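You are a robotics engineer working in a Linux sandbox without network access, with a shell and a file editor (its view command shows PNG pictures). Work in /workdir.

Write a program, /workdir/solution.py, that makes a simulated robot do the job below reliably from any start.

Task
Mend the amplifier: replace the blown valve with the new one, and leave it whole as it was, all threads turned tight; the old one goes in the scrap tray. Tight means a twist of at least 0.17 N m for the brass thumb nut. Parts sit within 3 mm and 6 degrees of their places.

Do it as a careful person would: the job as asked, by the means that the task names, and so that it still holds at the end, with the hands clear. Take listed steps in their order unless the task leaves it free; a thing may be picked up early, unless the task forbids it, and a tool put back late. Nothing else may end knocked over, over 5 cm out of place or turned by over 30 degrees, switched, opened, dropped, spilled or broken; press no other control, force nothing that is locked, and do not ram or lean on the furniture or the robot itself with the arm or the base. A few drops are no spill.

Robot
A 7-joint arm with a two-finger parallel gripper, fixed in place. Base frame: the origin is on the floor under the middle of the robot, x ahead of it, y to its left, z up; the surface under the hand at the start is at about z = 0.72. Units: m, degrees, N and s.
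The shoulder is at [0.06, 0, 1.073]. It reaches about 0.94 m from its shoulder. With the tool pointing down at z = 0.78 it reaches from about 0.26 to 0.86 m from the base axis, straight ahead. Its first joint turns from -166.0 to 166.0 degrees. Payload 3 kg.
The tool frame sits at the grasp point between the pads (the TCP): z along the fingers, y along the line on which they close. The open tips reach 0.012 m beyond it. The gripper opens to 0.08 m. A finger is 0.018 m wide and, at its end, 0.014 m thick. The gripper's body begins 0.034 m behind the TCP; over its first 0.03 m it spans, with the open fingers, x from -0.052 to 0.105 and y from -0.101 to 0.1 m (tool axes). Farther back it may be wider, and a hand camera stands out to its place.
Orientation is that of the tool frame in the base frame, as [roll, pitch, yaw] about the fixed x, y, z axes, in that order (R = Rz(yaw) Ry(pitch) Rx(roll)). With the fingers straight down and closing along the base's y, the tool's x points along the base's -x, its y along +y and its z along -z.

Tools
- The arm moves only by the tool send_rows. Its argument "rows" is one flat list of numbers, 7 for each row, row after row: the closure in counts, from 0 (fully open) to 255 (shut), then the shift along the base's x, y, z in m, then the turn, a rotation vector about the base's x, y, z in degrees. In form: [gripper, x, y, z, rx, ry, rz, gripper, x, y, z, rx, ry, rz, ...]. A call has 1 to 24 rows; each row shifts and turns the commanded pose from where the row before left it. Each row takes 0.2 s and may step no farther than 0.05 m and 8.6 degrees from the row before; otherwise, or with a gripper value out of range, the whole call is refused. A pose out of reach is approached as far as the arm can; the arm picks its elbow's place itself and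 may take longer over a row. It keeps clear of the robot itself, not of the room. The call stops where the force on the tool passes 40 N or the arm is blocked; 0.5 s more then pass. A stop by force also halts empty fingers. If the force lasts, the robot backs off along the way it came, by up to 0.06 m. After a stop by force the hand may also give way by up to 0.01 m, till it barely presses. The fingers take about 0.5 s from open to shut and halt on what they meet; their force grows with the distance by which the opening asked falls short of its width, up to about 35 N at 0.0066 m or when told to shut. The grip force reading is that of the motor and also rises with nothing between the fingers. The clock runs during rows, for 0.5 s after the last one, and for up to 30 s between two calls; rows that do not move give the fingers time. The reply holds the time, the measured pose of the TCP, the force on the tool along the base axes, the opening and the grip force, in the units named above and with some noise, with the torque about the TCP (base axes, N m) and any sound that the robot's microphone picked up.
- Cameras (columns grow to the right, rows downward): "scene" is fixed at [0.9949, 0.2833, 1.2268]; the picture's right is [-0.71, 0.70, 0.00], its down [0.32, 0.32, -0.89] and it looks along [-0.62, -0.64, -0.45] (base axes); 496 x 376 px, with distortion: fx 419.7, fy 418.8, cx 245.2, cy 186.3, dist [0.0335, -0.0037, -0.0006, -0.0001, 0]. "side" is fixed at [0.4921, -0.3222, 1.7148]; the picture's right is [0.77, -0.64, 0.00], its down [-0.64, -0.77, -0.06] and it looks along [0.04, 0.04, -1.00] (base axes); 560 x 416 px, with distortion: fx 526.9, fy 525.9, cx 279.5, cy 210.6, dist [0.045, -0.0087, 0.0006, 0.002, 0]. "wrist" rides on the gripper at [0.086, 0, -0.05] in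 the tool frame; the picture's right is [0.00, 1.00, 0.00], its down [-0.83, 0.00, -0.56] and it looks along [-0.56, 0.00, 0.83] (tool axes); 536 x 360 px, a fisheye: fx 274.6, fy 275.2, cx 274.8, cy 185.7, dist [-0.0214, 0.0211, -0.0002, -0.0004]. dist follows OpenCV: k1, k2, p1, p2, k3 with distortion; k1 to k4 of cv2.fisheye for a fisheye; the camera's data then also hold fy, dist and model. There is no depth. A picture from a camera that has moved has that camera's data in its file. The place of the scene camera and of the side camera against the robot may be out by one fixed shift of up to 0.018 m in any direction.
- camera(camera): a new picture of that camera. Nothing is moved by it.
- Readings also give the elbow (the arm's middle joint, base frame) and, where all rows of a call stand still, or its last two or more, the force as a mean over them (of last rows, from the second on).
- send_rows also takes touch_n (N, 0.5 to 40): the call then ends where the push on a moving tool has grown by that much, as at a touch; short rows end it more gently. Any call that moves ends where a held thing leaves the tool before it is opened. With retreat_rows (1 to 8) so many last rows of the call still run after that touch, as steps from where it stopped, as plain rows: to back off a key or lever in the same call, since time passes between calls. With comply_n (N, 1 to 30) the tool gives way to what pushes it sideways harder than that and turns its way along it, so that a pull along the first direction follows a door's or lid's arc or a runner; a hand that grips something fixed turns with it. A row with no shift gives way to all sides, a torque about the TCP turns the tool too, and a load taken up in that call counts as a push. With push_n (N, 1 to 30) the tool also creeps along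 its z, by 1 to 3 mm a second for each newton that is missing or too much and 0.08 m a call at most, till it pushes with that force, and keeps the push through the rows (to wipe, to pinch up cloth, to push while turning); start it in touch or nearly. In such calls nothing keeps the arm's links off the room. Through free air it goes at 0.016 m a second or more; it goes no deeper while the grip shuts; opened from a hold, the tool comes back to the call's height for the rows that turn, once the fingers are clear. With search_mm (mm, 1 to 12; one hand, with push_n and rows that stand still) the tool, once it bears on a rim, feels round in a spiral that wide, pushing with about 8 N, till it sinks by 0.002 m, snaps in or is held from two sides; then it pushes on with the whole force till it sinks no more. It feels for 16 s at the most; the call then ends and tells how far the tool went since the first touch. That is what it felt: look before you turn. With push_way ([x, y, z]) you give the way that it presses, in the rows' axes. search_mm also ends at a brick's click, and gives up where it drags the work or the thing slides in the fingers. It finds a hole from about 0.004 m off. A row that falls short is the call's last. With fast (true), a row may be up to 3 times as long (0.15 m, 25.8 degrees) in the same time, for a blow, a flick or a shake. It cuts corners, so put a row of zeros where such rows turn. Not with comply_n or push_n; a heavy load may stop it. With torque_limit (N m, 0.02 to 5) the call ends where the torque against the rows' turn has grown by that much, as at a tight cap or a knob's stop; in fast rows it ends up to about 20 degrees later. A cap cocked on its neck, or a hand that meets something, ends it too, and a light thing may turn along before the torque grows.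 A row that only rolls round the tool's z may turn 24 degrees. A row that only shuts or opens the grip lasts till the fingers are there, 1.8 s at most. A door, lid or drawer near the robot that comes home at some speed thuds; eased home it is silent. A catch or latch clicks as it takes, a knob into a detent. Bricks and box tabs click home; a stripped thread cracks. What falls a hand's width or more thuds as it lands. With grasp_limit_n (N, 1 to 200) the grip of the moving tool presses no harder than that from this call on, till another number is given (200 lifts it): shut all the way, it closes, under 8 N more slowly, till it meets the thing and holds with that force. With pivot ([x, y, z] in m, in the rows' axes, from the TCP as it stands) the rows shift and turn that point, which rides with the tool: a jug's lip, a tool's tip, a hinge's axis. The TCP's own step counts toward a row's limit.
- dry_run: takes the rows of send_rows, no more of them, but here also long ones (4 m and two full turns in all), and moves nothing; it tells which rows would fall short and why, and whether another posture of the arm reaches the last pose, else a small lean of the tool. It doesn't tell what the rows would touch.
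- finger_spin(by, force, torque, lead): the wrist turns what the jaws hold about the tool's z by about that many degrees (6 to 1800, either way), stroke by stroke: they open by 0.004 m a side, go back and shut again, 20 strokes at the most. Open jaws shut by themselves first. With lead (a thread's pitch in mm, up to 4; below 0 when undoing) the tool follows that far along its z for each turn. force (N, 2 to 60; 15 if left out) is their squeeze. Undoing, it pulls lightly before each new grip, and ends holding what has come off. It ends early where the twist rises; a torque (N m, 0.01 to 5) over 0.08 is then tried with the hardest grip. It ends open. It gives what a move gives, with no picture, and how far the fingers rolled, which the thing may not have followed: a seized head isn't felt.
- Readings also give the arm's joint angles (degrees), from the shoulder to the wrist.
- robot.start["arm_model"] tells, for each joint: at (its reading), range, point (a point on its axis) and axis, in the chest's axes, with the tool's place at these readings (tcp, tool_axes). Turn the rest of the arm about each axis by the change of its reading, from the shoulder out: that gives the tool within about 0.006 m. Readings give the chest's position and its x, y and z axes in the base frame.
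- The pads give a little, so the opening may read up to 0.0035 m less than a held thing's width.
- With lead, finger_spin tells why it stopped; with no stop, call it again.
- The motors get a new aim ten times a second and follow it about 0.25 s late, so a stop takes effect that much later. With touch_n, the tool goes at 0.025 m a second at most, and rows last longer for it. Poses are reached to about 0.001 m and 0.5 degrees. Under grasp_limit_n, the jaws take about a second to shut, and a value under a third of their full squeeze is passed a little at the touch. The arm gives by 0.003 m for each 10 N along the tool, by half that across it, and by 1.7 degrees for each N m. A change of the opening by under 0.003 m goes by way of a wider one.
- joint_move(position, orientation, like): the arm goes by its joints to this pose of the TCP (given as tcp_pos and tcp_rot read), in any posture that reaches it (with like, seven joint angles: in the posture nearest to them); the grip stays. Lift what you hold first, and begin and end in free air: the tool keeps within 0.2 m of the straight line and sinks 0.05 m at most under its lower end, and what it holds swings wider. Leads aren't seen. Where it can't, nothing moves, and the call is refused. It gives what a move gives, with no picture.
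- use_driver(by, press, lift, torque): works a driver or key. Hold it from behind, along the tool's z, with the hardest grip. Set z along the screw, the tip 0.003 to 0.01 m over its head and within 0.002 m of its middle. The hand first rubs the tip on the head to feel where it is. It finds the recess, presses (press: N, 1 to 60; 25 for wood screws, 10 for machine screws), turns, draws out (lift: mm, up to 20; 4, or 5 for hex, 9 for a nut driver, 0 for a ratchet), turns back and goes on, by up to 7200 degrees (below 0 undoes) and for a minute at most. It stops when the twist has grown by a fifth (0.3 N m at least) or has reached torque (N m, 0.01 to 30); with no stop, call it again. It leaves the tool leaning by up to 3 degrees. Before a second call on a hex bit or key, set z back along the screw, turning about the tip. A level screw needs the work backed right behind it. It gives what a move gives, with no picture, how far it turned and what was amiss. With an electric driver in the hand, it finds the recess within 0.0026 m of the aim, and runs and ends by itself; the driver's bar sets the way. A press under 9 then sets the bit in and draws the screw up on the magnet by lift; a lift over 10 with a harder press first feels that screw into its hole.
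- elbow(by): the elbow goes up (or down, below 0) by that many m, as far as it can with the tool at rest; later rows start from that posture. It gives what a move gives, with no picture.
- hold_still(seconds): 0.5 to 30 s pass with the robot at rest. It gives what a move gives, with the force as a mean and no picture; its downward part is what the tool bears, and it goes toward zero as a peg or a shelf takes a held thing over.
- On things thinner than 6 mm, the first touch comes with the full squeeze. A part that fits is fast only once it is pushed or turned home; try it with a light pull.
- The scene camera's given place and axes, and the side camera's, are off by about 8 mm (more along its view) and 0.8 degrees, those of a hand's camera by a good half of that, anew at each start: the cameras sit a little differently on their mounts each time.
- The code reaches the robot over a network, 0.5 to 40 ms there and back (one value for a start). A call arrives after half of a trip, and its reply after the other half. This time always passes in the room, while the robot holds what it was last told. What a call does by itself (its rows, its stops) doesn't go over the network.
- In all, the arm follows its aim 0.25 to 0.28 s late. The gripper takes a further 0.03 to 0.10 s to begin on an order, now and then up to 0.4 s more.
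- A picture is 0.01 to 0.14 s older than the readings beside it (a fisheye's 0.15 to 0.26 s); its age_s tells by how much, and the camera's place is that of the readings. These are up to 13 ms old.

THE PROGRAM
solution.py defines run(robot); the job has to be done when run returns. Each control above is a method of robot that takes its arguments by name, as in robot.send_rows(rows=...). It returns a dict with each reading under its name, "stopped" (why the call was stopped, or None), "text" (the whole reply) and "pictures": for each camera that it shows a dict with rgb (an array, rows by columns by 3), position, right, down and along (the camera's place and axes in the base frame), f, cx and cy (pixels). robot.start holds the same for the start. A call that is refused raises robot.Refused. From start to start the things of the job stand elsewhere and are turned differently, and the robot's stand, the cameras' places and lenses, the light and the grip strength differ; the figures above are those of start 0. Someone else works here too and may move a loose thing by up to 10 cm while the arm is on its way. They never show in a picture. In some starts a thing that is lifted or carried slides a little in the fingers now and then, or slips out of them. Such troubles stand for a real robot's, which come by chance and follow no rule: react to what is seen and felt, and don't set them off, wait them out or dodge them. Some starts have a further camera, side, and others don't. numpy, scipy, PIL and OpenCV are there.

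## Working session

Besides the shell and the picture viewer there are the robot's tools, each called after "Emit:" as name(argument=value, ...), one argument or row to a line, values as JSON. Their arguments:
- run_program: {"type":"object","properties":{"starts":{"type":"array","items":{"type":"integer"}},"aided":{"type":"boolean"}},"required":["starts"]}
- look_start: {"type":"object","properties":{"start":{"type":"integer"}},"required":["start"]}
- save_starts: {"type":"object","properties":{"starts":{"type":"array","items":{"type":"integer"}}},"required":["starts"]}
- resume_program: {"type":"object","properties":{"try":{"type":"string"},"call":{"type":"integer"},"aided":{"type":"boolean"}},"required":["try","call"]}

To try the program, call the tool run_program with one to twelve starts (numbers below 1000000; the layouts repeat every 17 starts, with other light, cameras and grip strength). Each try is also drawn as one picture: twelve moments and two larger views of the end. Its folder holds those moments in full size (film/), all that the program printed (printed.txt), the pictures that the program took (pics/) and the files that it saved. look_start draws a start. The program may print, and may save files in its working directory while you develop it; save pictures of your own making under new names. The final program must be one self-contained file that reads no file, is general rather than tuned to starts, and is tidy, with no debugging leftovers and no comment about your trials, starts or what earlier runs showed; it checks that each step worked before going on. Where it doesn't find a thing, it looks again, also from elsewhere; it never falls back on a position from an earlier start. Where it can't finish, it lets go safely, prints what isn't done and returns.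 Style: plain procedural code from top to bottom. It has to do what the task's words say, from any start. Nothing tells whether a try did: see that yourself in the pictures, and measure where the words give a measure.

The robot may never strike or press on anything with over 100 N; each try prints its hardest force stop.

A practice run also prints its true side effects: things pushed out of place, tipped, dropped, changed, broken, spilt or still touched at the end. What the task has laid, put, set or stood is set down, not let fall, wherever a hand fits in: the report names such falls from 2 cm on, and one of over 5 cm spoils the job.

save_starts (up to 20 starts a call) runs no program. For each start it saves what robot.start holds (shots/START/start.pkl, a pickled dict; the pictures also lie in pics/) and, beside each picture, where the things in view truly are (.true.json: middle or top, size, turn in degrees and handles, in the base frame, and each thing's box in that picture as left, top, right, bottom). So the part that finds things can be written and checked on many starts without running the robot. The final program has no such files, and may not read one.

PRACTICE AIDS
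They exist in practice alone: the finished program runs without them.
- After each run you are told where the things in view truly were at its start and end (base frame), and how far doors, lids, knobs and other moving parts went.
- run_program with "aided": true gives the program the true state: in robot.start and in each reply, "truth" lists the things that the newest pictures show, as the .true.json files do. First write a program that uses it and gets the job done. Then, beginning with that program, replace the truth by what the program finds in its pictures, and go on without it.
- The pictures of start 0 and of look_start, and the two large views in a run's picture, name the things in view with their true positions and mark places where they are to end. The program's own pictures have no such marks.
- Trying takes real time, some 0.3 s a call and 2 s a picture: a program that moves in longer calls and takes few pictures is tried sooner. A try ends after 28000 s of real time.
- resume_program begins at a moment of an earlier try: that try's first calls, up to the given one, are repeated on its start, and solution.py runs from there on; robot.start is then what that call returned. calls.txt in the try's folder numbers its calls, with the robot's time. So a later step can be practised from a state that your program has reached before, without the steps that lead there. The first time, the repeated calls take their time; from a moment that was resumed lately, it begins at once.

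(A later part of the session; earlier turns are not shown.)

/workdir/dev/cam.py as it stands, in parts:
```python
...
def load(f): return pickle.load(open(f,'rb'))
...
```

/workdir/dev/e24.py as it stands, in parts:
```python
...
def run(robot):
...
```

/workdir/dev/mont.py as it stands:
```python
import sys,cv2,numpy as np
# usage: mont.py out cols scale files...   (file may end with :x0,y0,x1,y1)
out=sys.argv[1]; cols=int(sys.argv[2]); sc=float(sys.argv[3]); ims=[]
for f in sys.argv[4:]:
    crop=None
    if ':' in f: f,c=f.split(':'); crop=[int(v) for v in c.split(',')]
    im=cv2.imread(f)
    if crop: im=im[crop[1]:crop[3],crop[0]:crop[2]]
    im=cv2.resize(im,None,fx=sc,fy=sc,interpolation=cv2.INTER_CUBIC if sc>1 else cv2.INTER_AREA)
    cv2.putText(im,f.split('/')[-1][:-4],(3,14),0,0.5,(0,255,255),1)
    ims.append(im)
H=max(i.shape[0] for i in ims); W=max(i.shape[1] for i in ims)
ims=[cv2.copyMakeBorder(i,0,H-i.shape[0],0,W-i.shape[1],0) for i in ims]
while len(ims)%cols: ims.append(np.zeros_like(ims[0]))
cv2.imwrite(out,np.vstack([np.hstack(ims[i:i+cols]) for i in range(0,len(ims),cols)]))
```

Emit:
run_program(
  starts=[17,19,20,21,22,23,24,25,26,27,28,29],
  aided=true,
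)

```text
start 17: the program crashed; ended at 6 s after 9 calls; force stops 0; side effects: none; picture: runs/030_start17/film.png
truly, at the start (base frame, m): practice amplifier middle [0.621, -0.231, 0.775], turned -76.0 degrees; valve cage middle [0.592, -0.238, 0.812], turned -76.0 degrees; tall output valve middle [0.593, -0.242, 0.807], turned -76.0 degrees; tall output valve middle [0.602, -0.281, 0.807], turned -76.0 degrees; new valve middle [0.684, -0.026, 0.748], turned -18.0 degrees; valve shield middle [0.581, -0.195, 0.799], turned -76.0 degrees; brass thumb nut middle [0.566, -0.135, 0.777], turned -76.0 degrees; brass thumb nut middle [0.617, -0.341, 0.777], turned -76.0 degrees; scrap tray top [0.587, -0.485, 0.724], turned 3.0 degrees; spare valve holder middle [0.594, -0.017, 0.733], turned -74.0 degrees; scrap tray middle [0.587, -0.485, 0.734], turned 3.0 degrees
truly, at the end (base frame, m): practice amplifier middle [0.621, -0.231, 0.775], turned -76.0 degrees; valve cage middle [0.592, -0.238, 0.812], turned -76.0 degrees; tall output valve middle [0.593, -0.242, 0.807], turned -76.0 degrees; tall output valve middle [0.602, -0.281, 0.807], turned -76.0 degrees; new valve middle [0.684, -0.026, 0.748], turned -18.0 degrees; valve shield middle [0.581, -0.195, 0.799], turned -76.0 degrees; brass thumb nut middle [0.566, -0.135, 0.777], turned -76.0 degrees; brass thumb nut middle [0.617, -0.341, 0.777], turned -76.0 degrees; scrap tray top [0.587, -0.485, 0.724], turned 3.0 degrees; spare valve holder middle [0.594, -0.017, 0.733], turned -74.0 degrees
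Traceback (most recent call last):
  File "solution.py", line 394, in run
    if t['name']=='scrap tray': world['tray']=thing(at_height(t['top'],TABLE),t['yaw'])
                                                              ~^^^^^^^
KeyError: 'top'

start 19: the program ran to its end; ended at 25 s after 27 calls; force stops 0; side effects: none; picture: runs/030_start19/film.png
truly, at the start (base frame, m): practice amplifier middle [0.643, 0.285, 0.775], turned -87.0 degrees; valve cage middle [0.614, 0.284, 0.812], turned -87.0 degrees; tall output valve middle [0.614, 0.28, 0.807], turned -87.0 degrees; tall output valve middle [0.616, 0.24, 0.807], turned -87.0 degrees; new valve middle [0.512, 0.535, 0.748], turned -131.0 degrees; valve shield middle [0.611, 0.328, 0.799], turned -87.0 degrees; brass thumb nut middle [0.607, 0.389, 0.777], turned -87.0 degrees; brass thumb nut middle [0.62, 0.178, 0.777], turned -87.0 degrees; scrap tray top [0.856, 0.124, 0.724], turned -31.0 degrees; spare valve holder middle [0.426, 0.438, 0.733], turned -16.0 degrees
truly, at the end (base frame, m): practice amplifier middle [0.643, 0.285, 0.775], turned -87.0 degrees; valve cage middle [0.614, 0.284, 0.812], turned -87.0 degrees; tall output valve middle [0.614, 0.28, 0.807], turned -87.0 degrees; tall output valve middle [0.616, 0.24, 0.807], turned -87.0 degrees; new valve middle [0.512, 0.535, 0.748], turned -131.0 degrees; valve shield middle [0.611, 0.328, 0.799], turned -87.0 degrees; brass thumb nut middle [0.607, 0.389, 0.777], turned -87.0 degrees; brass thumb nut middle [0.62, 0.178, 0.777], turned -87.0 degrees; scrap tray top [0.856, 0.124, 0.724], turned -31.0 degrees; scrap tray middle [0.856, 0.124, 0.734], turned -31.0 degrees; boom microphone middle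 [0.919, 0.325, 1.007], turned 135.0 degrees; pedal leaflet middle [0.901, 0.519, 0.853], turned -45.0 degrees

start 20: the program crashed; ended at 6 s after 9 calls; force stops 0; side effects: none; picture: runs/030_start20/film.png
truly, at the start (base frame, m): practice amplifier middle [0.578, 0.512, 0.775], turned -58.0 degrees; valve cage middle [0.552, 0.496, 0.812], turned -58.0 degrees; tall output valve middle [0.554, 0.493, 0.807], turned -58.0 degrees; tall output valve middle [0.575, 0.459, 0.807], turned -58.0 degrees; new valve middle [0.381, 0.616, 0.748], turned 160.0 degrees; valve shield middle [0.529, 0.534, 0.799], turned -58.0 degrees; brass thumb nut middle [0.497, 0.587, 0.777], turned -58.0 degrees; brass thumb nut middle [0.608, 0.406, 0.777], turned -58.0 degrees; blown valve middle [0.529, 0.534, 0.797], turned -58.0 degrees; scrap tray top [0.706, 0.271, 0.724], turned -51.0 degrees
truly, at the end (base frame, m): practice amplifier middle [0.578, 0.512, 0.775], turned -58.0 degrees; valve cage middle [0.552, 0.496, 0.812], turned -58.0 degrees; tall output valve middle [0.554, 0.493, 0.807], turned -58.0 degrees; tall output valve middle [0.575, 0.459, 0.807], turned -58.0 degrees; new valve middle [0.381, 0.616, 0.748], turned 160.0 degrees; valve shield middle [0.529, 0.534, 0.799], turned -58.0 degrees; brass thumb nut middle [0.497, 0.587, 0.777], turned -58.0 degrees; brass thumb nut middle [0.608, 0.406, 0.777], turned -58.0 degrees; blown valve middle [0.529, 0.534, 0.797], turned -58.0 degrees; scrap tray top [0.706, 0.271, 0.724], turned -51.0 degrees; scrap tray middle [0.706, 0.271, 0.734], turned -51.0 degrees; boom microphone middle [0.778, 0.467, 1.007], turned 135.0 degrees
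Traceback (most recent call last):
  File "solution.py", line 394, in run
    if t['name']=='scrap tray': world['tray']=thing(at_height(t['top'],TABLE),t['yaw'])
                                                              ~^^^^^^^
KeyError: 'top'

start 21: the program ran to its end; ended at 25 s after 27 calls; force stops 0; side effects: none; picture: runs/030_start21/film.png
truly, at the start (base frame, m): practice amplifier middle [0.684, 0.334, 0.775], turned -86.0 degrees; valve cage middle [0.654, 0.332, 0.812], turned -86.0 degrees; tall output valve middle [0.654, 0.328, 0.807], turned -86.0 degrees; tall output valve middle [0.657, 0.289, 0.807], turned -86.0 degrees; new valve middle [0.486, 0.496, 0.756], turned -24.0 degrees; valve shield middle [0.651, 0.376, 0.799], turned -86.0 degrees; brass thumb nut middle [0.647, 0.438, 0.777], turned -86.0 degrees; brass thumb nut middle [0.661, 0.227, 0.777], turned -86.0 degrees; blown valve middle [0.651, 0.376, 0.797], turned -86.0 degrees; scrap tray top [0.851, 0.13, 0.724], turned -67.0 degrees
truly, at the end (base frame, m): practice amplifier middle [0.684, 0.334, 0.775], turned -86.0 degrees; valve cage middle [0.654, 0.332, 0.812], turned -86.0 degrees; tall output valve middle [0.654, 0.328, 0.807], turned -86.0 degrees; tall output valve middle [0.657, 0.289, 0.807], turned -86.0 degrees; new valve middle [0.486, 0.496, 0.756], turned -24.0 degrees; valve shield middle [0.651, 0.376, 0.799], turned -86.0 degrees; brass thumb nut middle [0.647, 0.438, 0.777], turned -86.0 degrees; brass thumb nut middle [0.661, 0.227, 0.777], turned -86.0 degrees; blown valve middle [0.651, 0.376, 0.797], turned -86.0 degrees; scrap tray top [0.851, 0.13, 0.724], turned -67.0 degrees; scrap tray middle [0.851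, 0.13, 0.734], turned -67.0 degrees; boom microphone middle [0.955, 0.361, 1.007], turned 135.0 degrees

start 22: the program crashed; ended at 6 s after 9 calls; force stops 0; side effects: none; picture: runs/030_start22/film.png
truly, at the start (base frame, m): practice amplifier middle [0.134, -0.497, 0.775], turned -115.0 degrees; valve cage middle [0.107, -0.484, 0.812], turned -115.0 degrees; tall output valve middle [0.105, -0.488, 0.807], turned -115.0 degrees; tall output valve middle [0.088, -0.524, 0.807], turned -115.0 degrees; new valve middle [0.339, -0.613, 0.748], turned -21.0 degrees; valve shield middle [0.126, -0.444, 0.799], turned -115.0 degrees; brass thumb nut middle [0.152, -0.388, 0.777], turned -115.0 degrees; brass thumb nut middle [0.062, -0.58, 0.777], turned -115.0 degrees; blown valve middle [0.126, -0.444, 0.797], turned -115.0 degrees; scrap tray top [0.293, -0.715, 0.724], turned -59.0 degrees; spare valve holder middle [0.424, -0.342, 0.733], turned -128.0 degrees
truly, at the end (base frame, m): practice amplifier middle [0.134, -0.497, 0.775], turned -115.0 degrees; valve cage middle [0.107, -0.484, 0.812], turned -115.0 degrees; tall output valve middle [0.105, -0.488, 0.807], turned -115.0 degrees; tall output valve middle [0.088, -0.524, 0.807], turned -115.0 degrees; new valve middle [0.339, -0.613, 0.748], turned -21.0 degrees; valve shield middle [0.126, -0.444, 0.799], turned -115.0 degrees; brass thumb nut middle [0.152, -0.388, 0.777], turned -115.0 degrees; brass thumb nut middle [0.062, -0.58, 0.777], turned -115.0 degrees; blown valve middle [0.126, -0.444, 0.797], turned -115.0 degrees; scrap tray top [0.293, -0.715, 0.724], turned -59.0 degrees
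Traceback (most recent call last):
  File "solution.py", line 394, in run
    if t['name']=='scrap tray': world['tray']=thing(at_height(t['top'],TABLE),t['yaw'])
                                                              ~^^^^^^^
KeyError: 'top'

start 23: the program ran to its end; ended at 27 s after 27 calls; force stops 0; side effects: none; picture: runs/030_start23/film.png
truly, at the start (base frame, m): practice amplifier middle [0.667, 0.267, 0.775], turned -46.0 degrees; valve cage middle [0.646, 0.246, 0.812], turned -46.0 degrees; tall output valve middle [0.649, 0.243, 0.807], turned -46.0 degrees; tall output valve middle [0.677, 0.215, 0.807], turned -46.0 degrees; new valve middle [0.535, 0.415, 0.748], turned 79.0 degrees; valve shield middle [0.615, 0.278, 0.799], turned -46.0 degrees; brass thumb nut middle [0.572, 0.322, 0.777], turned -46.0 degrees; brass thumb nut middle [0.72, 0.17, 0.777], turned -46.0 degrees; blown valve middle [0.615, 0.278, 0.797], turned -46.0 degrees; scrap tray top [0.871, 0.094, 0.724], turned -43.0 degrees; spare valve holder middle [0.468, 0.468, 0.733], turned -35.0 degrees
truly, at the end (base frame, m): practice amplifier middle [0.667, 0.267, 0.775], turned -46.0 degrees; valve cage middle [0.646, 0.246, 0.812], turned -46.0 degrees; tall output valve middle [0.649, 0.243, 0.807], turned -46.0 degrees; tall output valve middle [0.677, 0.215, 0.807], turned -46.0 degrees; new valve middle [0.535, 0.415, 0.748], turned 79.0 degrees; valve shield middle [0.615, 0.278, 0.799], turned -46.0 degrees; brass thumb nut middle [0.572, 0.322, 0.777], turned -46.0 degrees; brass thumb nut middle [0.72, 0.17, 0.777], turned -46.0 degrees; blown valve middle [0.615, 0.278, 0.797], turned -46.0 degrees; scrap tray top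 [0.871, 0.094, 0.724], turned -43.0 degrees; scrap tray middle [0.871, 0.094, 0.734], turned -43.0 degrees; boom microphone middle [0.955, 0.29, 1.007], turned 135.0 degrees; pedal leaflet middle [0.936, 0.483, 0.853], turned -45.0 degrees

start 24: the program crashed; ended at 6 s after 9 calls; force stops 0; side effects: none; picture: runs/030_start24/film.png
truly, at the start (base frame, m): practice amplifier middle [0.719, -0.107, 0.775], turned -106.0 degrees; valve cage middle [0.69, -0.099, 0.812], turned -106.0 degrees; tall output valve middle [0.689, -0.103, 0.807], turned -106.0 degrees; tall output valve middle [0.678, -0.141, 0.807], turned -106.0 degrees; new valve middle [0.581, 0.189, 0.731], turned -176.0 degrees; valve shield middle [0.702, -0.057, 0.799], turned -106.0 degrees; brass thumb nut middle [0.718, 0.003, 0.777], turned -106.0 degrees; brass thumb nut middle [0.661, -0.201, 0.777], turned -106.0 degrees; blown valve middle [0.702, -0.057, 0.797], turned -106.0 degrees; scrap tray top [0.664, -0.347, 0.724], turned -84.0 degrees
truly, at the end (base frame, m): practice amplifier middle [0.719, -0.107, 0.775], turned -106.0 degrees; valve cage middle [0.69, -0.099, 0.812], turned -106.0 degrees; tall output valve middle [0.689, -0.103, 0.807], turned -106.0 degrees; tall output valve middle [0.678, -0.141, 0.807], turned -106.0 degrees; new valve middle [0.581, 0.189, 0.731], turned -176.0 degrees; valve shield middle [0.702, -0.057, 0.799], turned -106.0 degrees; brass thumb nut middle [0.718, 0.003, 0.777], turned -106.0 degrees; brass thumb nut middle [0.661, -0.201, 0.777], turned -106.0 degrees; blown valve middle [0.702, -0.057, 0.797], turned -106.0 degrees; scrap tray top [0.664, -0.347, 0.724], turned -84.0 degrees; spare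 valve holder middle [0.61, 0.107, 0.733], turned -87.0 degrees
Traceback (most recent call last):
  File "solution.py", line 394, in run
    if t['name']=='scrap tray': world['tray']=thing(at_height(t['top'],TABLE),t['yaw'])
                                                              ~^^^^^^^
KeyError: 'top'

start 25: the program crashed; ended at 6 s after 9 calls; force stops 0; side effects: none; picture: runs/030_start25/film.png
truly, at the start (base frame, m): practice amplifier middle [0.663, -0.173, 0.775], turned -134.0 degrees; valve cage middle [0.641, -0.152, 0.812], turned -134.0 degrees; tall output valve middle [0.639, -0.155, 0.807], turned -134.0 degrees; tall output valve middle [0.611, -0.184, 0.807], turned -134.0 degrees; new valve middle [0.677, 0.071, 0.748], turned -116.0 degrees; valve shield middle [0.672, -0.121, 0.799], turned -134.0 degrees; brass thumb nut middle [0.715, -0.076, 0.777], turned -134.0 degrees; brass thumb nut middle [0.567, -0.228, 0.777], turned -134.0 degrees; blown valve middle [0.672, -0.121, 0.797], turned -134.0 degrees; scrap tray top [0.672, -0.457, 0.724], turned 57.0 degrees; spare valve holder middle [0.6, 0.053, 0.733], turned -95.0 degrees
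truly, at the end (base frame, m): practice amplifier middle [0.663, -0.173, 0.775], turned -134.0 degrees; valve cage middle [0.641, -0.152, 0.812], turned -134.0 degrees; tall output valve middle [0.639, -0.155, 0.807], turned -134.0 degrees; tall output valve middle [0.611, -0.184, 0.807], turned -134.0 degrees; new valve middle [0.677, 0.071, 0.748], turned -116.0 degrees; valve shield middle [0.672, -0.121, 0.799], turned -134.0 degrees; brass thumb nut middle [0.715, -0.076, 0.777], turned -134.0 degrees; brass thumb nut middle [0.567, -0.228, 0.777], turned -134.0 degrees; blown valve middle [0.672, -0.121, 0.797], turned -134.0 degrees; scrap tray top [0.672, -0.457, 0.724], turned 57.0 degrees; boom microphone middle [0.83, -0.42, 1.007], turned 90.0 degrees; scrap tray middle [0.672, -0.457, 0.734], turned 57.0 degrees
Traceback (most recent call last):
  File "solution.py", line 394, in run
    if t['name']=='scrap tray': world['tray']=thing(at_height(t['top'],TABLE),t['yaw'])
                                                              ~^^^^^^^
KeyError: 'top'

start 26: the program crashed; ended at 6 s after 9 calls; force stops 0; side effects: none; picture: runs/030_start26/film.png
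truly, at the start (base frame, m): practice amplifier middle [0.618, -0.224, 0.775], turned -100.0 degrees; valve cage middle [0.589, -0.219, 0.812], turned -100.0 degrees; tall output valve middle [0.588, -0.223, 0.807], turned -100.0 degrees; tall output valve middle [0.581, -0.263, 0.807], turned -100.0 degrees; new valve middle [0.423, -0.04, 0.748], turned -165.0 degrees; valve shield middle [0.596, -0.176, 0.799], turned -100.0 degrees; brass thumb nut middle [0.607, -0.115, 0.777], turned -100.0 degrees; brass thumb nut middle [0.57, -0.324, 0.777], turned -100.0 degrees; blown valve middle [0.596, -0.176, 0.797], turned -100.0 degrees; scrap tray top [0.574, -0.462, 0.724], turned -107.0 degrees
truly, at the end (base frame, m): practice amplifier middle [0.618, -0.224, 0.775], turned -100.0 degrees; valve cage middle [0.589, -0.219, 0.812], turned -100.0 degrees; tall output valve middle [0.588, -0.223, 0.807], turned -100.0 degrees; tall output valve middle [0.581, -0.263, 0.807], turned -100.0 degrees; new valve middle [0.423, -0.04, 0.748], turned -165.0 degrees; valve shield middle [0.596, -0.176, 0.799], turned -100.0 degrees; brass thumb nut middle [0.607, -0.115, 0.777], turned -100.0 degrees; brass thumb nut middle [0.57, -0.324, 0.777], turned -100.0 degrees; blown valve middle [0.596, -0.176, 0.797], turned -100.0 degrees; scrap tray top [0.574, -0.462, 0.724], turned -107.0 degrees; scrap tray middle [0.574, -0.462, 0.734], turned -107.0 degrees; boom microphone middle [0.78, -0.37, 1.007], turned 90.0 degrees
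Traceback (most recent call last):
  File "solution.py", line 394, in run
    if t['name']=='scrap tray': world['tray']=thing(at_height(t['top'],TABLE),t['yaw'])
                                                              ~^^^^^^^
KeyError: 'top'

start 27: the program crashed; ended at 6 s after 9 calls; force stops 0; side effects: none; picture: runs/030_start27/film.png
truly, at the start (base frame, m): practice amplifier middle [0.545, 0.374, 0.775], turned -69.0 degrees; valve cage middle [0.517, 0.363, 0.812], turned -69.0 degrees; tall output valve middle [0.518, 0.359, 0.807], turned -69.0 degrees; tall output valve middle [0.533, 0.322, 0.807], turned -69.0 degrees; new valve middle [0.413, 0.668, 0.748], turned 167.0 degrees; valve shield middle [0.501, 0.404, 0.799], turned -69.0 degrees; brass thumb nut middle [0.478, 0.461, 0.777], turned -69.0 degrees; brass thumb nut middle [0.555, 0.264, 0.777], turned -69.0 degrees; scrap tray top [0.73, 0.215, 0.724], turned -34.0 degrees; spare valve holder middle [0.371, 0.53, 0.733], turned -51.0 degrees
truly, at the end (base frame, m): practice amplifier middle [0.545, 0.374, 0.775], turned -69.0 degrees; valve cage middle [0.517, 0.363, 0.812], turned -69.0 degrees; tall output valve middle [0.518, 0.359, 0.807], turned -69.0 degrees; tall output valve middle [0.533, 0.322, 0.807], turned -69.0 degrees; new valve middle [0.413, 0.668, 0.748], turned 167.0 degrees; valve shield middle [0.501, 0.404, 0.799], turned -69.0 degrees; brass thumb nut middle [0.478, 0.461, 0.777], turned -69.0 degrees; brass thumb nut middle [0.555, 0.264, 0.777], turned -69.0 degrees; scrap tray top [0.73, 0.215, 0.724], turned -34.0 degrees; scrap tray middle [0.73, 0.215, 0.734], turned -34.0 degrees; boom microphone middle [0.849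, 0.396, 1.007], turned 135.0 degrees
Traceback (most recent call last):
  File "solution.py", line 394, in run
    if t['name']=='scrap tray': world['tray']=thing(at_height(t['top'],TABLE),t['yaw'])
                                                              ~^^^^^^^
KeyError: 'top'

start 28: the program ran to its end; ended at 22 s after 27 calls; force stops 0; side effects: none; picture: runs/030_start28/film.png
truly, at the start (base frame, m): practice amplifier middle [0.546, 0.374, 0.775], turned -105.0 degrees; valve cage middle [0.517, 0.382, 0.812], turned -105.0 degrees; tall output valve middle [0.516, 0.378, 0.807], turned -105.0 degrees; tall output valve middle [0.505, 0.339, 0.807], turned -105.0 degrees; new valve middle [0.375, 0.462, 0.748], turned -67.0 degrees; valve shield middle [0.528, 0.424, 0.799], turned -105.0 degrees; brass thumb nut middle [0.545, 0.484, 0.777], turned -105.0 degrees; brass thumb nut middle [0.489, 0.28, 0.777], turned -105.0 degrees; scrap tray top [0.823, 0.276, 0.724], turned -104.0 degrees
truly, at the end (base frame, m): practice amplifier middle [0.546, 0.374, 0.775], turned -105.0 degrees; valve cage middle [0.517, 0.382, 0.812], turned -105.0 degrees; tall output valve middle [0.516, 0.378, 0.807], turned -105.0 degrees; tall output valve middle [0.505, 0.339, 0.807], turned -105.0 degrees; new valve middle [0.375, 0.462, 0.748], turned -67.0 degrees; valve shield middle [0.528, 0.424, 0.799], turned -105.0 degrees; brass thumb nut middle [0.545, 0.484, 0.777], turned -105.0 degrees; brass thumb nut middle [0.489, 0.28, 0.777], turned -105.0 degrees; scrap tray top [0.823, 0.276, 0.724], turned -104.0 degrees; scrap tray middle [0.823, 0.276, 0.734], turned -104.0 degrees; boom microphone middle [0.919, 0.396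, 1.007], turned 135.0 degrees; pedal leaflet middle [0.901, 0.59, 0.853], turned -45.0 degrees

start 29: the program crashed; ended at 5 s after 9 calls; force stops 0; side effects: none; picture: runs/030_start29/film.png
truly, at the start (base frame, m): practice amplifier middle [0.541, 0.412, 0.775], turned 3.0 degrees; valve cage middle [0.542, 0.382, 0.812], turned 3.0 degrees; tall output valve middle [0.546, 0.382, 0.807], turned 3.0 degrees; tall output valve middle [0.586, 0.384, 0.807], turned 3.0 degrees; new valve middle [0.279, 0.6, 0.748], turned 119.0 degrees; valve shield middle [0.498, 0.379, 0.799], turned 3.0 degrees; brass thumb nut middle [0.436, 0.376, 0.777], turned 3.0 degrees; brass thumb nut middle [0.648, 0.387, 0.777], turned 3.0 degrees; blown valve middle [0.498, 0.379, 0.797], turned 3.0 degrees; scrap tray top [0.75, 0.22, 0.724], turned -71.0 degrees
truly, at the end (base frame, m): practice amplifier middle [0.541, 0.412, 0.775], turned 3.0 degrees; valve cage middle [0.542, 0.382, 0.812], turned 3.0 degrees; tall output valve middle [0.546, 0.382, 0.807], turned 3.0 degrees; tall output valve middle [0.586, 0.384, 0.807], turned 3.0 degrees; new valve middle [0.279, 0.6, 0.748], turned 119.0 degrees; valve shield middle [0.498, 0.379, 0.799], turned 3.0 degrees; brass thumb nut middle [0.436, 0.376, 0.777], turned 3.0 degrees; brass thumb nut middle [0.648, 0.387, 0.777], turned 3.0 degrees; blown valve middle [0.498, 0.379, 0.797], turned 3.0 degrees; scrap tray top [0.75, 0.22, 0.724], turned -71.0 degrees; spare valve holder middle [0.35, 0.556, 0.733], turned -48.0 degrees
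Traceback (most recent call last):
  File "solution.py", line 394, in run
    if t['name']=='scrap tray': world['tray']=thing(at_height(t['top'],TABLE),t['yaw'])
                                                              ~^^^^^^^
KeyError: 'top'
```

Emit:
run_program(
  starts=[30,31,32,33],
  aided=true,
)

```text
start 30: the program crashed; ended at 6 s after 9 calls; force stops 0; side effects: none; picture: runs/031_start30/film.png
truly, at the start (base frame, m): practice amplifier middle [0.689, 0.447, 0.775], turned -59.0 degrees; valve cage middle [0.663, 0.432, 0.812], turned -59.0 degrees; tall output valve middle [0.666, 0.429, 0.807], turned -59.0 degrees; tall output valve middle [0.686, 0.394, 0.807], turned -59.0 degrees; new valve middle [0.509, 0.607, 0.756], turned -16.0 degrees; valve shield middle [0.641, 0.47, 0.799], turned -59.0 degrees; brass thumb nut middle [0.61, 0.523, 0.777], turned -59.0 degrees; brass thumb nut middle [0.717, 0.341, 0.777], turned -59.0 degrees; blown valve middle [0.641, 0.47, 0.797], turned -59.0 degrees; scrap tray top [0.812, 0.237, 0.724], turned -40.0 degrees; spare valve holder middle [0.503, 0.568, 0.733], turned -30.0 degrees
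truly, at the end (base frame, m): practice amplifier middle [0.689, 0.447, 0.775], turned -59.0 degrees; valve cage middle [0.663, 0.432, 0.812], turned -59.0 degrees; tall output valve middle [0.666, 0.429, 0.807], turned -59.0 degrees; tall output valve middle [0.686, 0.394, 0.807], turned -59.0 degrees; new valve middle [0.509, 0.607, 0.756], turned -16.0 degrees; valve shield middle [0.641, 0.47, 0.799], turned -59.0 degrees; brass thumb nut middle [0.61, 0.523, 0.777], turned -59.0 degrees; brass thumb nut middle [0.717, 0.341, 0.777], turned -59.0 degrees; blown valve middle [0.641, 0.47, 0.797], turned -59.0 degrees; scrap tray top [0.812, 0.237, 0.724], turned -40.0 degrees; scrap tray middle [0.812, 0.237, 0.734], turned -40.0 degrees
Traceback (most recent call last):
  File "solution.py", line 394, in run
    if t['name']=='scrap tray': world['tray']=thing(at_height(t['top'],TABLE),t['yaw'])
                                                              ~^^^^^^^
KeyError: 'top'

start 31: the program crashed; ended at 7 s after 9 calls; force stops 0; side effects: none; picture: runs/031_start31/film.png
truly, at the start (base frame, m): practice amplifier middle [0.299, 0.626, 0.775], turned 2.0 degrees; valve cage middle [0.3, 0.596, 0.812], turned 2.0 degrees; tall output valve middle [0.304, 0.596, 0.807], turned 2.0 degrees; tall output valve middle [0.344, 0.597, 0.807], turned 2.0 degrees; new valve middle [0.056, 0.732, 0.748], turned -70.0 degrees; valve shield middle [0.256, 0.595, 0.799], turned 2.0 degrees; brass thumb nut middle [0.194, 0.593, 0.777], turned 2.0 degrees; brass thumb nut middle [0.406, 0.599, 0.777], turned 2.0 degrees; blown valve middle [0.256, 0.595, 0.797], turned 2.0 degrees; scrap tray top [0.535, 0.616, 0.724], turned 7.0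 degrees; spare valve holder middle [0.101, 0.598, 0.733], turned -2.0 degrees
truly, at the end (base frame, m): practice amplifier middle [0.299, 0.626, 0.775], turned 2.0 degrees; valve cage middle [0.3, 0.596, 0.812], turned 2.0 degrees; tall output valve middle [0.304, 0.596, 0.807], turned 2.0 degrees; tall output valve middle [0.344, 0.597, 0.807], turned 2.0 degrees; new valve middle [0.056, 0.732, 0.748], turned -70.0 degrees; valve shield middle [0.256, 0.595, 0.799], turned 2.0 degrees; brass thumb nut middle [0.194, 0.593, 0.777], turned 2.0 degrees; brass thumb nut middle [0.406, 0.599, 0.777], turned 2.0 degrees; blown valve middle [0.256, 0.595, 0.797], turned 2.0 degrees; scrap tray top [0.535, 0.616, 0.724], turned 7.0 degrees; scrap tray middle [0.535, 0.616, 0.734], turned 7.0 degrees
Traceback (most recent call last):
  File "solution.py", line 394, in run
    if t['name']=='scrap tray': world['tray']=thing(at_height(t['top'],TABLE),t['yaw'])
                                                              ~^^^^^^^
KeyError: 'top'

start 32: the program ran to its end; ended at 28 s after 27 calls; force stops 0; side effects: none; picture: runs/031_start32/film.png
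truly, at the start (base frame, m): practice amplifier middle [0.743, 0.371, 0.775], turned -89.0 degrees; valve cage middle [0.713, 0.371, 0.812], turned -89.0 degrees; tall output valve middle [0.713, 0.367, 0.807], turned -89.0 degrees; tall output valve middle [0.713, 0.327, 0.807], turned -89.0 degrees; new valve middle [0.585, 0.434, 0.731], turned -136.0 degrees; valve shield middle [0.712, 0.415, 0.799], turned -89.0 degrees; brass thumb nut middle [0.711, 0.477, 0.777], turned -89.0 degrees; brass thumb nut middle [0.714, 0.265, 0.777], turned -89.0 degrees; scrap tray top [0.89, 0.138, 0.724], turned -43.0 degrees; spare valve holder middle [0.521, 0.491, 0.733], turned -46.0 degrees
truly, at the end (base frame, m): practice amplifier middle [0.743, 0.371, 0.775], turned -89.0 degrees; valve cage middle [0.713, 0.371, 0.812], turned -89.0 degrees; tall output valve middle [0.713, 0.367, 0.807], turned -89.0 degrees; tall output valve middle [0.713, 0.327, 0.807], turned -89.0 degrees; new valve middle [0.585, 0.434, 0.731], turned -136.0 degrees; valve shield middle [0.712, 0.415, 0.799], turned -89.0 degrees; brass thumb nut middle [0.711, 0.477, 0.777], turned -89.0 degrees; brass thumb nut middle [0.714, 0.265, 0.777], turned -89.0 degrees; scrap tray top [0.89, 0.138, 0.724], turned -43.0 degrees; scrap tray middle [0.89, 0.138, 0.734], turned -43.0 degrees; boom microphone middle [0.99, 0.325, 1.007], turned 135.0 degrees; pedal leaflet middle [0.971, 0.519, 0.853], turned -45.0 degrees

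start 33: the program ran to its end; ended at 25 s after 27 calls; force stops 0; side effects: none; picture: runs/031_start33/film.png
truly, at the start (base frame, m): practice amplifier middle [0.614, 0.291, 0.775], turned -23.0 degrees; valve cage middle [0.602, 0.264, 0.812], turned -23.0 degrees; tall output valve middle [0.606, 0.262, 0.807], turned -23.0 degrees; tall output valve middle [0.643, 0.246, 0.807], turned -23.0 degrees; new valve middle [0.676, 0.485, 0.748], turned -35.0 degrees; valve shield middle [0.562, 0.281, 0.799], turned -23.0 degrees; brass thumb nut middle [0.505, 0.306, 0.777], turned -23.0 degrees; brass thumb nut middle [0.7, 0.222, 0.777], turned -23.0 degrees; blown valve middle [0.562, 0.281, 0.797], turned -23.0 degrees; scrap tray top [0.861, 0.194, 0.724], turned -47.0 degrees
truly, at the end (base frame, m): practice amplifier middle [0.614, 0.291, 0.775], turned -23.0 degrees; valve cage middle [0.602, 0.264, 0.812], turned -23.0 degrees; tall output valve middle [0.606, 0.262, 0.807], turned -23.0 degrees; tall output valve middle [0.643, 0.246, 0.807], turned -23.0 degrees; new valve middle [0.676, 0.485, 0.748], turned -35.0 degrees; valve shield middle [0.562, 0.281, 0.799], turned -23.0 degrees; brass thumb nut middle [0.505, 0.306, 0.777], turned -23.0 degrees; brass thumb nut middle [0.7, 0.222, 0.777], turned -23.0 degrees; blown valve middle [0.562, 0.281, 0.797], turned -23.0 degrees; scrap tray top [0.861, 0.194, 0.724], turned -47.0 degrees; scrap tray middle [0.861, 0.194, 0.734], turned -47.0 degrees; boom microphone middle [0.955, 0.361, 1.007], turned 135.0 degrees; pedal leaflet middle [0.936, 0.554, 0.853], turned -45.0 degrees
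```

```bash
cd /workdir; sed -i "s/at_height(t\['top'\],TABLE)/at_height(t.get('top',t.get('centre')),TABLE)/" dev/e24.py; cat src/*.py dev/dbg.py dev/e24.py > solution.py; python -c "import solution"
```

```text
(no output)
```

Emit:
run_program(
  starts=[34,37,39,41,42,43,44,46,47,48],
  aided=true,
)

```text
start 34: the program ran to its end; ended at 25 s after 27 calls; force stops 0; side effects: none; picture: runs/032_start34/film.png
truly, at the start (base frame, m): practice amplifier middle [0.621, -0.231, 0.775], turned -76.0 degrees; valve cage middle [0.592, -0.238, 0.812], turned -76.0 degrees; tall output valve middle [0.593, -0.242, 0.807], turned -76.0 degrees; tall output valve middle [0.602, -0.281, 0.807], turned -76.0 degrees; new valve middle [0.684, -0.026, 0.748], turned -18.0 degrees; valve shield middle [0.581, -0.195, 0.799], turned -76.0 degrees; brass thumb nut middle [0.566, -0.135, 0.777], turned -76.0 degrees; brass thumb nut middle [0.617, -0.341, 0.777], turned -76.0 degrees; blown valve middle [0.581, -0.195, 0.797], turned -76.0 degrees; scrap tray top [0.587, -0.484, 0.724], turned 3.0 degrees; spare valve holder middle [0.594, -0.016, 0.733], turned -74.0 degrees
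truly, at the end (base frame, m): practice amplifier middle [0.621, -0.231, 0.775], turned -76.0 degrees; valve cage middle [0.592, -0.238, 0.812], turned -76.0 degrees; tall output valve middle [0.593, -0.242, 0.807], turned -76.0 degrees; tall output valve middle [0.602, -0.281, 0.807], turned -76.0 degrees; new valve middle [0.684, -0.026, 0.748], turned -18.0 degrees; valve shield middle [0.581, -0.195, 0.799], turned -76.0 degrees; brass thumb nut middle [0.566, -0.135, 0.777], turned -76.0 degrees; brass thumb nut middle [0.617, -0.341, 0.777], turned -76.0 degrees; blown valve middle [0.581, -0.195, 0.797], turned -76.0 degrees; scrap tray top [0.587, -0.484, 0.724], turned 3.0 degrees; scrap tray middle [0.587, -0.484, 0.734], turned 3.0 degrees; boom microphone middle [0.83, -0.47, 1.007], turned 90.0 degrees; pedal leaflet middle [0.954, -0.32, 0.853], turned -90.0 degrees; spare valve holder middle [0.594, -0.016, 0.733], turned -74.0 degrees

start 37: the program ran to its end; ended at 25 s after 27 calls; force stops 0; side effects: none; picture: runs/032_start37/film.png
truly, at the start (base frame, m): practice amplifier middle [0.578, 0.512, 0.775], turned -58.0 degrees; valve cage middle [0.552, 0.496, 0.812], turned -58.0 degrees; tall output valve middle [0.554, 0.493, 0.807], turned -58.0 degrees; tall output valve middle [0.575, 0.459, 0.807], turned -58.0 degrees; new valve middle [0.381, 0.616, 0.748], turned 160.0 degrees; valve shield middle [0.529, 0.534, 0.799], turned -58.0 degrees; brass thumb nut middle [0.497, 0.587, 0.777], turned -58.0 degrees; brass thumb nut middle [0.608, 0.406, 0.777], turned -58.0 degrees; blown valve middle [0.529, 0.534, 0.797], turned -58.0 degrees; scrap tray top [0.706, 0.271, 0.724], turned -51.0 degrees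; scrap tray middle [0.706, 0.271, 0.734], turned -51.0 degrees
truly, at the end (base frame, m): practice amplifier middle [0.578, 0.512, 0.775], turned -58.0 degrees; valve cage middle [0.552, 0.496, 0.812], turned -58.0 degrees; tall output valve middle [0.554, 0.493, 0.807], turned -58.0 degrees; tall output valve middle [0.575, 0.459, 0.807], turned -58.0 degrees; new valve middle [0.381, 0.616, 0.748], turned 160.0 degrees; valve shield middle [0.529, 0.534, 0.799], turned -58.0 degrees; brass thumb nut middle [0.497, 0.587, 0.777], turned -58.0 degrees; brass thumb nut middle [0.608, 0.406, 0.777], turned -58.0 degrees; blown valve middle [0.529, 0.534, 0.797], turned -58.0 degrees; scrap tray top [0.706, 0.271, 0.724], turned -51.0 degrees; scrap tray middle [0.706, 0.271, 0.734], turned -51.0 degrees; boom microphone middle [0.778, 0.467, 1.007], turned 135.0 degrees; pedal leaflet middle [0.759, 0.66, 0.853], turned -45.0 degrees

start 39: the program ran to its end; ended at 26 s after 27 calls; force stops 0; side effects: none; picture: runs/032_start39/film.png
truly, at the start (base frame, m): practice amplifier middle [0.134, -0.497, 0.775], turned -115.0 degrees; valve cage middle [0.107, -0.484, 0.812], turned -115.0 degrees; tall output valve middle [0.105, -0.488, 0.807], turned -115.0 degrees; tall output valve middle [0.089, -0.524, 0.807], turned -115.0 degrees; new valve middle [0.339, -0.613, 0.748], turned -21.0 degrees; valve shield middle [0.126, -0.444, 0.799], turned -115.0 degrees; brass thumb nut middle [0.152, -0.388, 0.777], turned -115.0 degrees; brass thumb nut middle [0.062, -0.58, 0.777], turned -115.0 degrees; blown valve middle [0.126, -0.444, 0.797], turned -115.0 degrees; scrap tray top [0.293, -0.715, 0.724], turned -59.0 degrees
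truly, at the end (base frame, m): practice amplifier middle [0.134, -0.497, 0.775], turned -115.0 degrees; valve cage middle [0.107, -0.484, 0.812], turned -115.0 degrees; tall output valve middle [0.105, -0.488, 0.807], turned -115.0 degrees; tall output valve middle [0.089, -0.524, 0.807], turned -115.0 degrees; new valve middle [0.339, -0.613, 0.748], turned -21.0 degrees; valve shield middle [0.126, -0.444, 0.799], turned -115.0 degrees; brass thumb nut middle [0.152, -0.388, 0.777], turned -115.0 degrees; brass thumb nut middle [0.062, -0.58, 0.777], turned -115.0 degrees; blown valve middle [0.126, -0.444, 0.797], turned -115.0 degrees; scrap tray top [0.293, -0.715, 0.724], turned -59.0 degrees; scrap tray middle [0.293, -0.715, 0.734], turned -59.0 degrees; boom microphone middle [0.255, -0.849, 1.007], turned 45.0 degrees; pedal leaflet middle [0.448, -0.83, 0.853], turned -135.0 degrees; spare valve holder middle [0.424, -0.342, 0.733], turned -128.0 degrees

start 41: the program ran to its end; ended at 23 s after 27 calls; force stops 0; side effects: none; picture: runs/032_start41/film.png
truly, at the start (base frame, m): practice amplifier middle [0.719, -0.107, 0.775], turned -106.0 degrees; valve cage middle [0.69, -0.099, 0.812], turned -106.0 degrees; tall output valve middle [0.689, -0.103, 0.807], turned -106.0 degrees; tall output valve middle [0.678, -0.142, 0.807], turned -106.0 degrees; new valve middle [0.581, 0.189, 0.731], turned -176.0 degrees; valve shield middle [0.702, -0.057, 0.799], turned -106.0 degrees; brass thumb nut middle [0.718, 0.003, 0.777], turned -106.0 degrees; brass thumb nut middle [0.661, -0.201, 0.777], turned -106.0 degrees; blown valve middle [0.702, -0.057, 0.797], turned -106.0 degrees; scrap tray top [0.663, -0.347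, 0.724], turned -84.0 degrees; boom microphone middle [0.83, -0.32, 1.007], turned 90.0 degrees
truly, at the end (base frame, m): practice amplifier middle [0.719, -0.107, 0.775], turned -106.0 degrees; valve cage middle [0.69, -0.099, 0.812], turned -106.0 degrees; tall output valve middle [0.689, -0.103, 0.807], turned -106.0 degrees; tall output valve middle [0.678, -0.142, 0.807], turned -106.0 degrees; new valve middle [0.581, 0.189, 0.731], turned -176.0 degrees; valve shield middle [0.702, -0.057, 0.799], turned -106.0 degrees; brass thumb nut middle [0.718, 0.003, 0.777], turned -106.0 degrees; brass thumb nut middle [0.661, -0.201, 0.777], turned -106.0 degrees; blown valve middle [0.702, -0.057, 0.797], turned -106.0 degrees; scrap tray top [0.663, -0.347, 0.724], turned -84.0 degrees; scrap tray middle [0.663, -0.347, 0.734], turned -84.0 degrees; boom microphone middle [0.83, -0.32, 1.007], turned 90.0 degrees; pedal leaflet middle [0.954, -0.17, 0.853], turned -90.0 degrees; spare valve holder middle [0.61, 0.107, 0.733], turned -87.0 degrees

start 42: the program ran to its end; ended at 26 s after 27 calls; force stops 0; side effects: none; picture: runs/032_start42/film.png
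truly, at the start (base frame, m): practice amplifier middle [0.663, -0.173, 0.775], turned -134.0 degrees; valve cage middle [0.641, -0.152, 0.812], turned -134.0 degrees; tall output valve middle [0.639, -0.155, 0.807], turned -134.0 degrees; tall output valve middle [0.611, -0.184, 0.807], turned -134.0 degrees; new valve middle [0.677, 0.071, 0.748], turned -116.0 degrees; valve shield middle [0.672, -0.121, 0.799], turned -134.0 degrees; brass thumb nut middle [0.715, -0.076, 0.777], turned -134.0 degrees; brass thumb nut middle [0.568, -0.228, 0.777], turned -134.0 degrees; blown valve middle [0.672, -0.121, 0.797], turned -134.0 degrees; scrap tray top [0.672, -0.457, 0.724], turned 57.0 degrees
truly, at the end (base frame, m): practice amplifier middle [0.663, -0.173, 0.775], turned -134.0 degrees; valve cage middle [0.641, -0.152, 0.812], turned -134.0 degrees; tall output valve middle [0.639, -0.155, 0.807], turned -134.0 degrees; tall output valve middle [0.611, -0.184, 0.807], turned -134.0 degrees; new valve middle [0.677, 0.071, 0.748], turned -116.0 degrees; valve shield middle [0.672, -0.121, 0.799], turned -134.0 degrees; brass thumb nut middle [0.715, -0.076, 0.777], turned -134.0 degrees; brass thumb nut middle [0.568, -0.228, 0.777], turned -134.0 degrees; blown valve middle [0.672, -0.121, 0.797], turned -134.0 degrees; scrap tray top [0.672, -0.457, 0.724], turned 57.0 degrees; scrap tray middle [0.672, -0.457, 0.734], turned 57.0 degrees; boom microphone middle [0.83, -0.42, 1.007], turned 90.0 degrees; pedal leaflet middle [0.954, -0.27, 0.853], turned -90.0 degrees

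start 43: the program ran to its end; ended at 23 s after 27 calls; force stops 0; side effects: none; picture: runs/032_start43/film.png
truly, at the start (base frame, m): practice amplifier middle [0.618, -0.224, 0.775], turned -100.0 degrees; valve cage middle [0.589, -0.219, 0.812], turned -100.0 degrees; tall output valve middle [0.588, -0.223, 0.807], turned -100.0 degrees; tall output valve middle [0.581, -0.263, 0.807], turned -100.0 degrees; new valve middle [0.423, -0.04, 0.748], turned -165.0 degrees; valve shield middle [0.596, -0.176, 0.799], turned -100.0 degrees; brass thumb nut middle [0.607, -0.115, 0.777], turned -100.0 degrees; brass thumb nut middle [0.57, -0.324, 0.777], turned -100.0 degrees; blown valve middle [0.596, -0.176, 0.797], turned -100.0 degrees; scrap tray top [0.574, -0.462, 0.724], turned -107.0 degrees; spare valve holder middle [0.598, 0.113, 0.733], turned -69.0 degrees
truly, at the end (base frame, m): practice amplifier middle [0.618, -0.224, 0.775], turned -100.0 degrees; valve cage middle [0.589, -0.219, 0.812], turned -100.0 degrees; tall output valve middle [0.588, -0.223, 0.807], turned -100.0 degrees; tall output valve middle [0.581, -0.263, 0.807], turned -100.0 degrees; new valve middle [0.423, -0.04, 0.748], turned -165.0 degrees; valve shield middle [0.596, -0.176, 0.799], turned -100.0 degrees; brass thumb nut middle [0.607, -0.115, 0.777], turned -100.0 degrees; brass thumb nut middle [0.57, -0.324, 0.777], turned -100.0 degrees; blown valve middle [0.596, -0.176, 0.797], turned -100.0 degrees; scrap tray top [0.574, -0.462, 0.724], turned -107.0 degrees; scrap tray middle [0.574, -0.462, 0.734], turned -107.0 degrees; boom microphone middle [0.78, -0.37, 1.007], turned 90.0 degrees; pedal leaflet middle [0.904, -0.22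, 0.853], turned -90.0 degrees

start 44: the program ran to its end; ended at 26 s after 27 calls; force stops 0; side effects: none; picture: runs/032_start44/film.png
truly, at the start (base frame, m): practice amplifier middle [0.545, 0.374, 0.775], turned -69.0 degrees; valve cage middle [0.517, 0.363, 0.812], turned -69.0 degrees; tall output valve middle [0.518, 0.359, 0.807], turned -69.0 degrees; tall output valve middle [0.533, 0.322, 0.807], turned -69.0 degrees; new valve middle [0.413, 0.668, 0.748], turned 167.0 degrees; valve shield middle [0.501, 0.404, 0.799], turned -69.0 degrees; brass thumb nut middle [0.478, 0.461, 0.777], turned -69.0 degrees; brass thumb nut middle [0.555, 0.264, 0.777], turned -69.0 degrees; blown valve middle [0.501, 0.404, 0.797], turned -69.0 degrees; scrap tray top [0.73, 0.215, 0.724], turned -34.0 degrees
truly, at the end (base frame, m): practice amplifier middle [0.545, 0.374, 0.775], turned -69.0 degrees; valve cage middle [0.517, 0.363, 0.812], turned -69.0 degrees; tall output valve middle [0.518, 0.359, 0.807], turned -69.0 degrees; tall output valve middle [0.533, 0.322, 0.807], turned -69.0 degrees; new valve middle [0.413, 0.668, 0.748], turned 167.0 degrees; valve shield middle [0.501, 0.404, 0.799], turned -69.0 degrees; brass thumb nut middle [0.478, 0.461, 0.777], turned -69.0 degrees; brass thumb nut middle [0.555, 0.264, 0.777], turned -69.0 degrees; blown valve middle [0.501, 0.404, 0.797], turned -69.0 degrees; scrap tray top [0.73, 0.215, 0.724], turned -34.0 degrees; scrap tray middle [0.73, 0.215, 0.734], turned -34.0 degrees; boom microphone middle [0.849, 0.396, 1.007], turned 135.0 degrees; pedal leaflet middle [0.83, 0.59, 0.853], turned -45.0 degrees

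start 46: the program ran to its end; ended at 27 s after 27 calls; force stops 0; side effects: none; picture: runs/032_start46/film.png
truly, at the start (base frame, m): practice amplifier middle [0.541, 0.412, 0.775], turned 3.0 degrees; valve cage middle [0.542, 0.382, 0.812], turned 3.0 degrees; tall output valve middle [0.546, 0.382, 0.807], turned 3.0 degrees; tall output valve middle [0.586, 0.384, 0.807], turned 3.0 degrees; new valve middle [0.279, 0.6, 0.748], turned 119.0 degrees; valve shield middle [0.498, 0.379, 0.799], turned 3.0 degrees; brass thumb nut middle [0.436, 0.376, 0.777], turned 3.0 degrees; brass thumb nut middle [0.648, 0.387, 0.777], turned 3.0 degrees; blown valve middle [0.498, 0.379, 0.797], turned 3.0 degrees; scrap tray top [0.75, 0.22, 0.724], turned -71.0 degrees
truly, at the end (base frame, m): practice amplifier middle [0.541, 0.412, 0.775], turned 3.0 degrees; valve cage middle [0.542, 0.382, 0.812], turned 3.0 degrees; tall output valve middle [0.546, 0.382, 0.807], turned 3.0 degrees; tall output valve middle [0.586, 0.384, 0.807], turned 3.0 degrees; new valve middle [0.279, 0.6, 0.748], turned 119.0 degrees; valve shield middle [0.498, 0.379, 0.799], turned 3.0 degrees; brass thumb nut middle [0.436, 0.376, 0.777], turned 3.0 degrees; brass thumb nut middle [0.648, 0.387, 0.777], turned 3.0 degrees; blown valve middle [0.498, 0.379, 0.797], turned 3.0 degrees; scrap tray top [0.75, 0.22, 0.724], turned -71.0 degrees; scrap tray middle [0.75, 0.22, 0.734], turned -71.0 degrees; boom microphone middle [0.849, 0.396, 1.007], turned 135.0 degrees; pedal leaflet middle [0.83, 0.59, 0.853], turned -45.0 degrees

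start 47: the program ran to its end; ended at 27 s after 27 calls; force stops 0; side effects: none; picture: runs/032_start47/film.png
truly, at the start (base frame, m): practice amplifier middle [0.689, 0.447, 0.775], turned -59.0 degrees; valve cage middle [0.663, 0.432, 0.812], turned -59.0 degrees; tall output valve middle [0.666, 0.429, 0.807], turned -59.0 degrees; tall output valve middle [0.686, 0.394, 0.807], turned -59.0 degrees; new valve middle [0.509, 0.607, 0.756], turned -16.0 degrees; valve shield middle [0.641, 0.47, 0.799], turned -59.0 degrees; brass thumb nut middle [0.61, 0.523, 0.777], turned -59.0 degrees; brass thumb nut middle [0.717, 0.341, 0.777], turned -59.0 degrees; scrap tray top [0.812, 0.237, 0.724], turned -40.0 degrees; spare valve holder middle [0.503, 0.568, 0.733], turned -30.0 degrees
truly, at the end (base frame, m): practice amplifier middle [0.689, 0.447, 0.775], turned -59.0 degrees; valve cage middle [0.663, 0.432, 0.812], turned -59.0 degrees; tall output valve middle [0.666, 0.429, 0.807], turned -59.0 degrees; tall output valve middle [0.686, 0.394, 0.807], turned -59.0 degrees; new valve middle [0.509, 0.607, 0.756], turned -16.0 degrees; valve shield middle [0.641, 0.47, 0.799], turned -59.0 degrees; brass thumb nut middle [0.61, 0.523, 0.777], turned -59.0 degrees; brass thumb nut middle [0.717, 0.341, 0.777], turned -59.0 degrees; scrap tray top [0.812, 0.237, 0.724], turned -40.0 degrees; scrap tray middle [0.812, 0.237, 0.734], turned -40.0 degrees; boom microphone middle [0.99, 0.396, 1.007], turned 135.0 degrees; pedal leaflet middle [0.971, 0.59, 0.853], turned -45.0 degrees; spare valve holder middle [0.503, 0.568, 0.733], turned -30.0 degrees

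start 48: the program ran to its end; ended at 25 s after 27 calls; force stops 0; side effects: none; picture: runs/032_start48/film.png
truly, at the start (base frame, m): practice amplifier middle [0.299, 0.626, 0.775], turned 2.0 degrees; valve cage middle [0.3, 0.596, 0.812], turned 2.0 degrees; tall output valve middle [0.304, 0.596, 0.807], turned 2.0 degrees; tall output valve middle [0.344, 0.597, 0.807], turned 2.0 degrees; new valve middle [0.055, 0.732, 0.748], turned -70.0 degrees; valve shield middle [0.256, 0.595, 0.799], turned 2.0 degrees; brass thumb nut middle [0.194, 0.593, 0.777], turned 2.0 degrees; brass thumb nut middle [0.406, 0.599, 0.777], turned 2.0 degrees; blown valve middle [0.256, 0.595, 0.797], turned 2.0 degrees; scrap tray top [0.534, 0.616, 0.724], turned 7.0 degrees
truly, at the end (base frame, m): practice amplifier middle [0.299, 0.626, 0.775], turned 2.0 degrees; valve cage middle [0.3, 0.596, 0.812], turned 2.0 degrees; tall output valve middle [0.304, 0.596, 0.807], turned 2.0 degrees; tall output valve middle [0.344, 0.597, 0.807], turned 2.0 degrees; new valve middle [0.055, 0.732, 0.748], turned -70.0 degrees; valve shield middle [0.256, 0.595, 0.799], turned 2.0 degrees; brass thumb nut middle [0.194, 0.593, 0.777], turned 2.0 degrees; brass thumb nut middle [0.406, 0.599, 0.777], turned 2.0 degrees; scrap tray top [0.534, 0.616, 0.724], turned 7.0 degrees; scrap tray middle [0.534, 0.616, 0.734], turned 7.0 degrees; boom microphone middle [0.52, 0.83, 1.007], turned 180.0 degrees; spare valve holder middle [0.101, 0.598, 0.733], turned -2.0 degrees; pedal leaflet middle [0.37, 0.954, 0.853], turned 0.0 degrees
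```

```bash
cd /workdir; cat > dev/data.py <<'E'
import glob,pickle,numpy as np,sys,importlib,subprocess
FULL=sorted([d for d in glob.glob('/workdir/runs/0[23]*_start*') if len(glob.glob(d+'/w008.pkl'))==1 and int(d.split('/')[-1][:3])<=32],key=lambda d:int(d.split('start')[-1])%17)
SURVEY=sorted([d for d in glob.glob('/workdir/runs/03[01]_start*') if d not in FULL],key=lambda d:int(d.split('start')[-1])%17)
def num(d): return int(d.split('start')[-1])
def shots(d): return [pickle.load(open(f,'rb')) for f in sorted(glob.glob(d+'/w*.pkl'))]
def truth(S,name):
    out=[]
    for s in S:
        for t in s['truth'] or []:
            if t['name']==name and 'centre' in t and all(np.abs(np.subtract(t['centre'],u['centre'])).max()>.003 for u in out): out.append(t)
    return out
def lib():
    import types
    m=types.ModuleType('sol'); src=''.join(open(f).read() for f in sorted(glob.glob('/workdir/src/*.py')))
    open('/workdir/tmp/lib.py','w').write(src); exec(compile(src,'/workdir/tmp/lib.py','exec'),m.__dict__); return m
E
python - <<'E'
import sys; sys.path.insert(0,'dev')
from data import *
import cv2
print([num(d) for d in FULL],[num(d) for d in SURVEY])
S=shots(FULL[1]); print(truth(S,'boom microphone'),truth(S,'pedal leaflet'))
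print(set(t['name'] for d in FULL for s in shots(d) for t in s['truth']))
fs=[d+'/w001.png' for d in FULL]
subprocess.run(['python','dev/mont.py','tmp/m.png','4','0.8']+fs[:16])
E
```

```text
[34, 18, 19, 37, 21, 39, 23, 41, 42, 43, 44, 28, 46, 47, 48, 32, 33] [17, 20, 22, 24, 25, 26, 27, 29, 30, 31]
[{'name': 'boom microphone', 'centre': [0.849, 0.467, 1.007], 'size': [0.046, 0.046, 0.125], 'yaw': 135.0, 'tilt': 180, 'foot_top_z': [0.945, 1.07]}] [{'name': 'pedal leaflet', 'centre': [0.83, 0.66, 0.853], 'size': [0.42, 0.193, 0.265], 'yaw': -45.0, 'tilt': 0, 'foot_top_z': [0.72, 0.985]}]
{'practice amplifier', 'scrap tray', 'brass thumb nut', 'spare valve holder', 'valve shield', 'valve cage', 'tall output valve', 'blown valve', 'pickup leaflet', 'pedal leaflet', 'new valve', 'boom microphone'}
```

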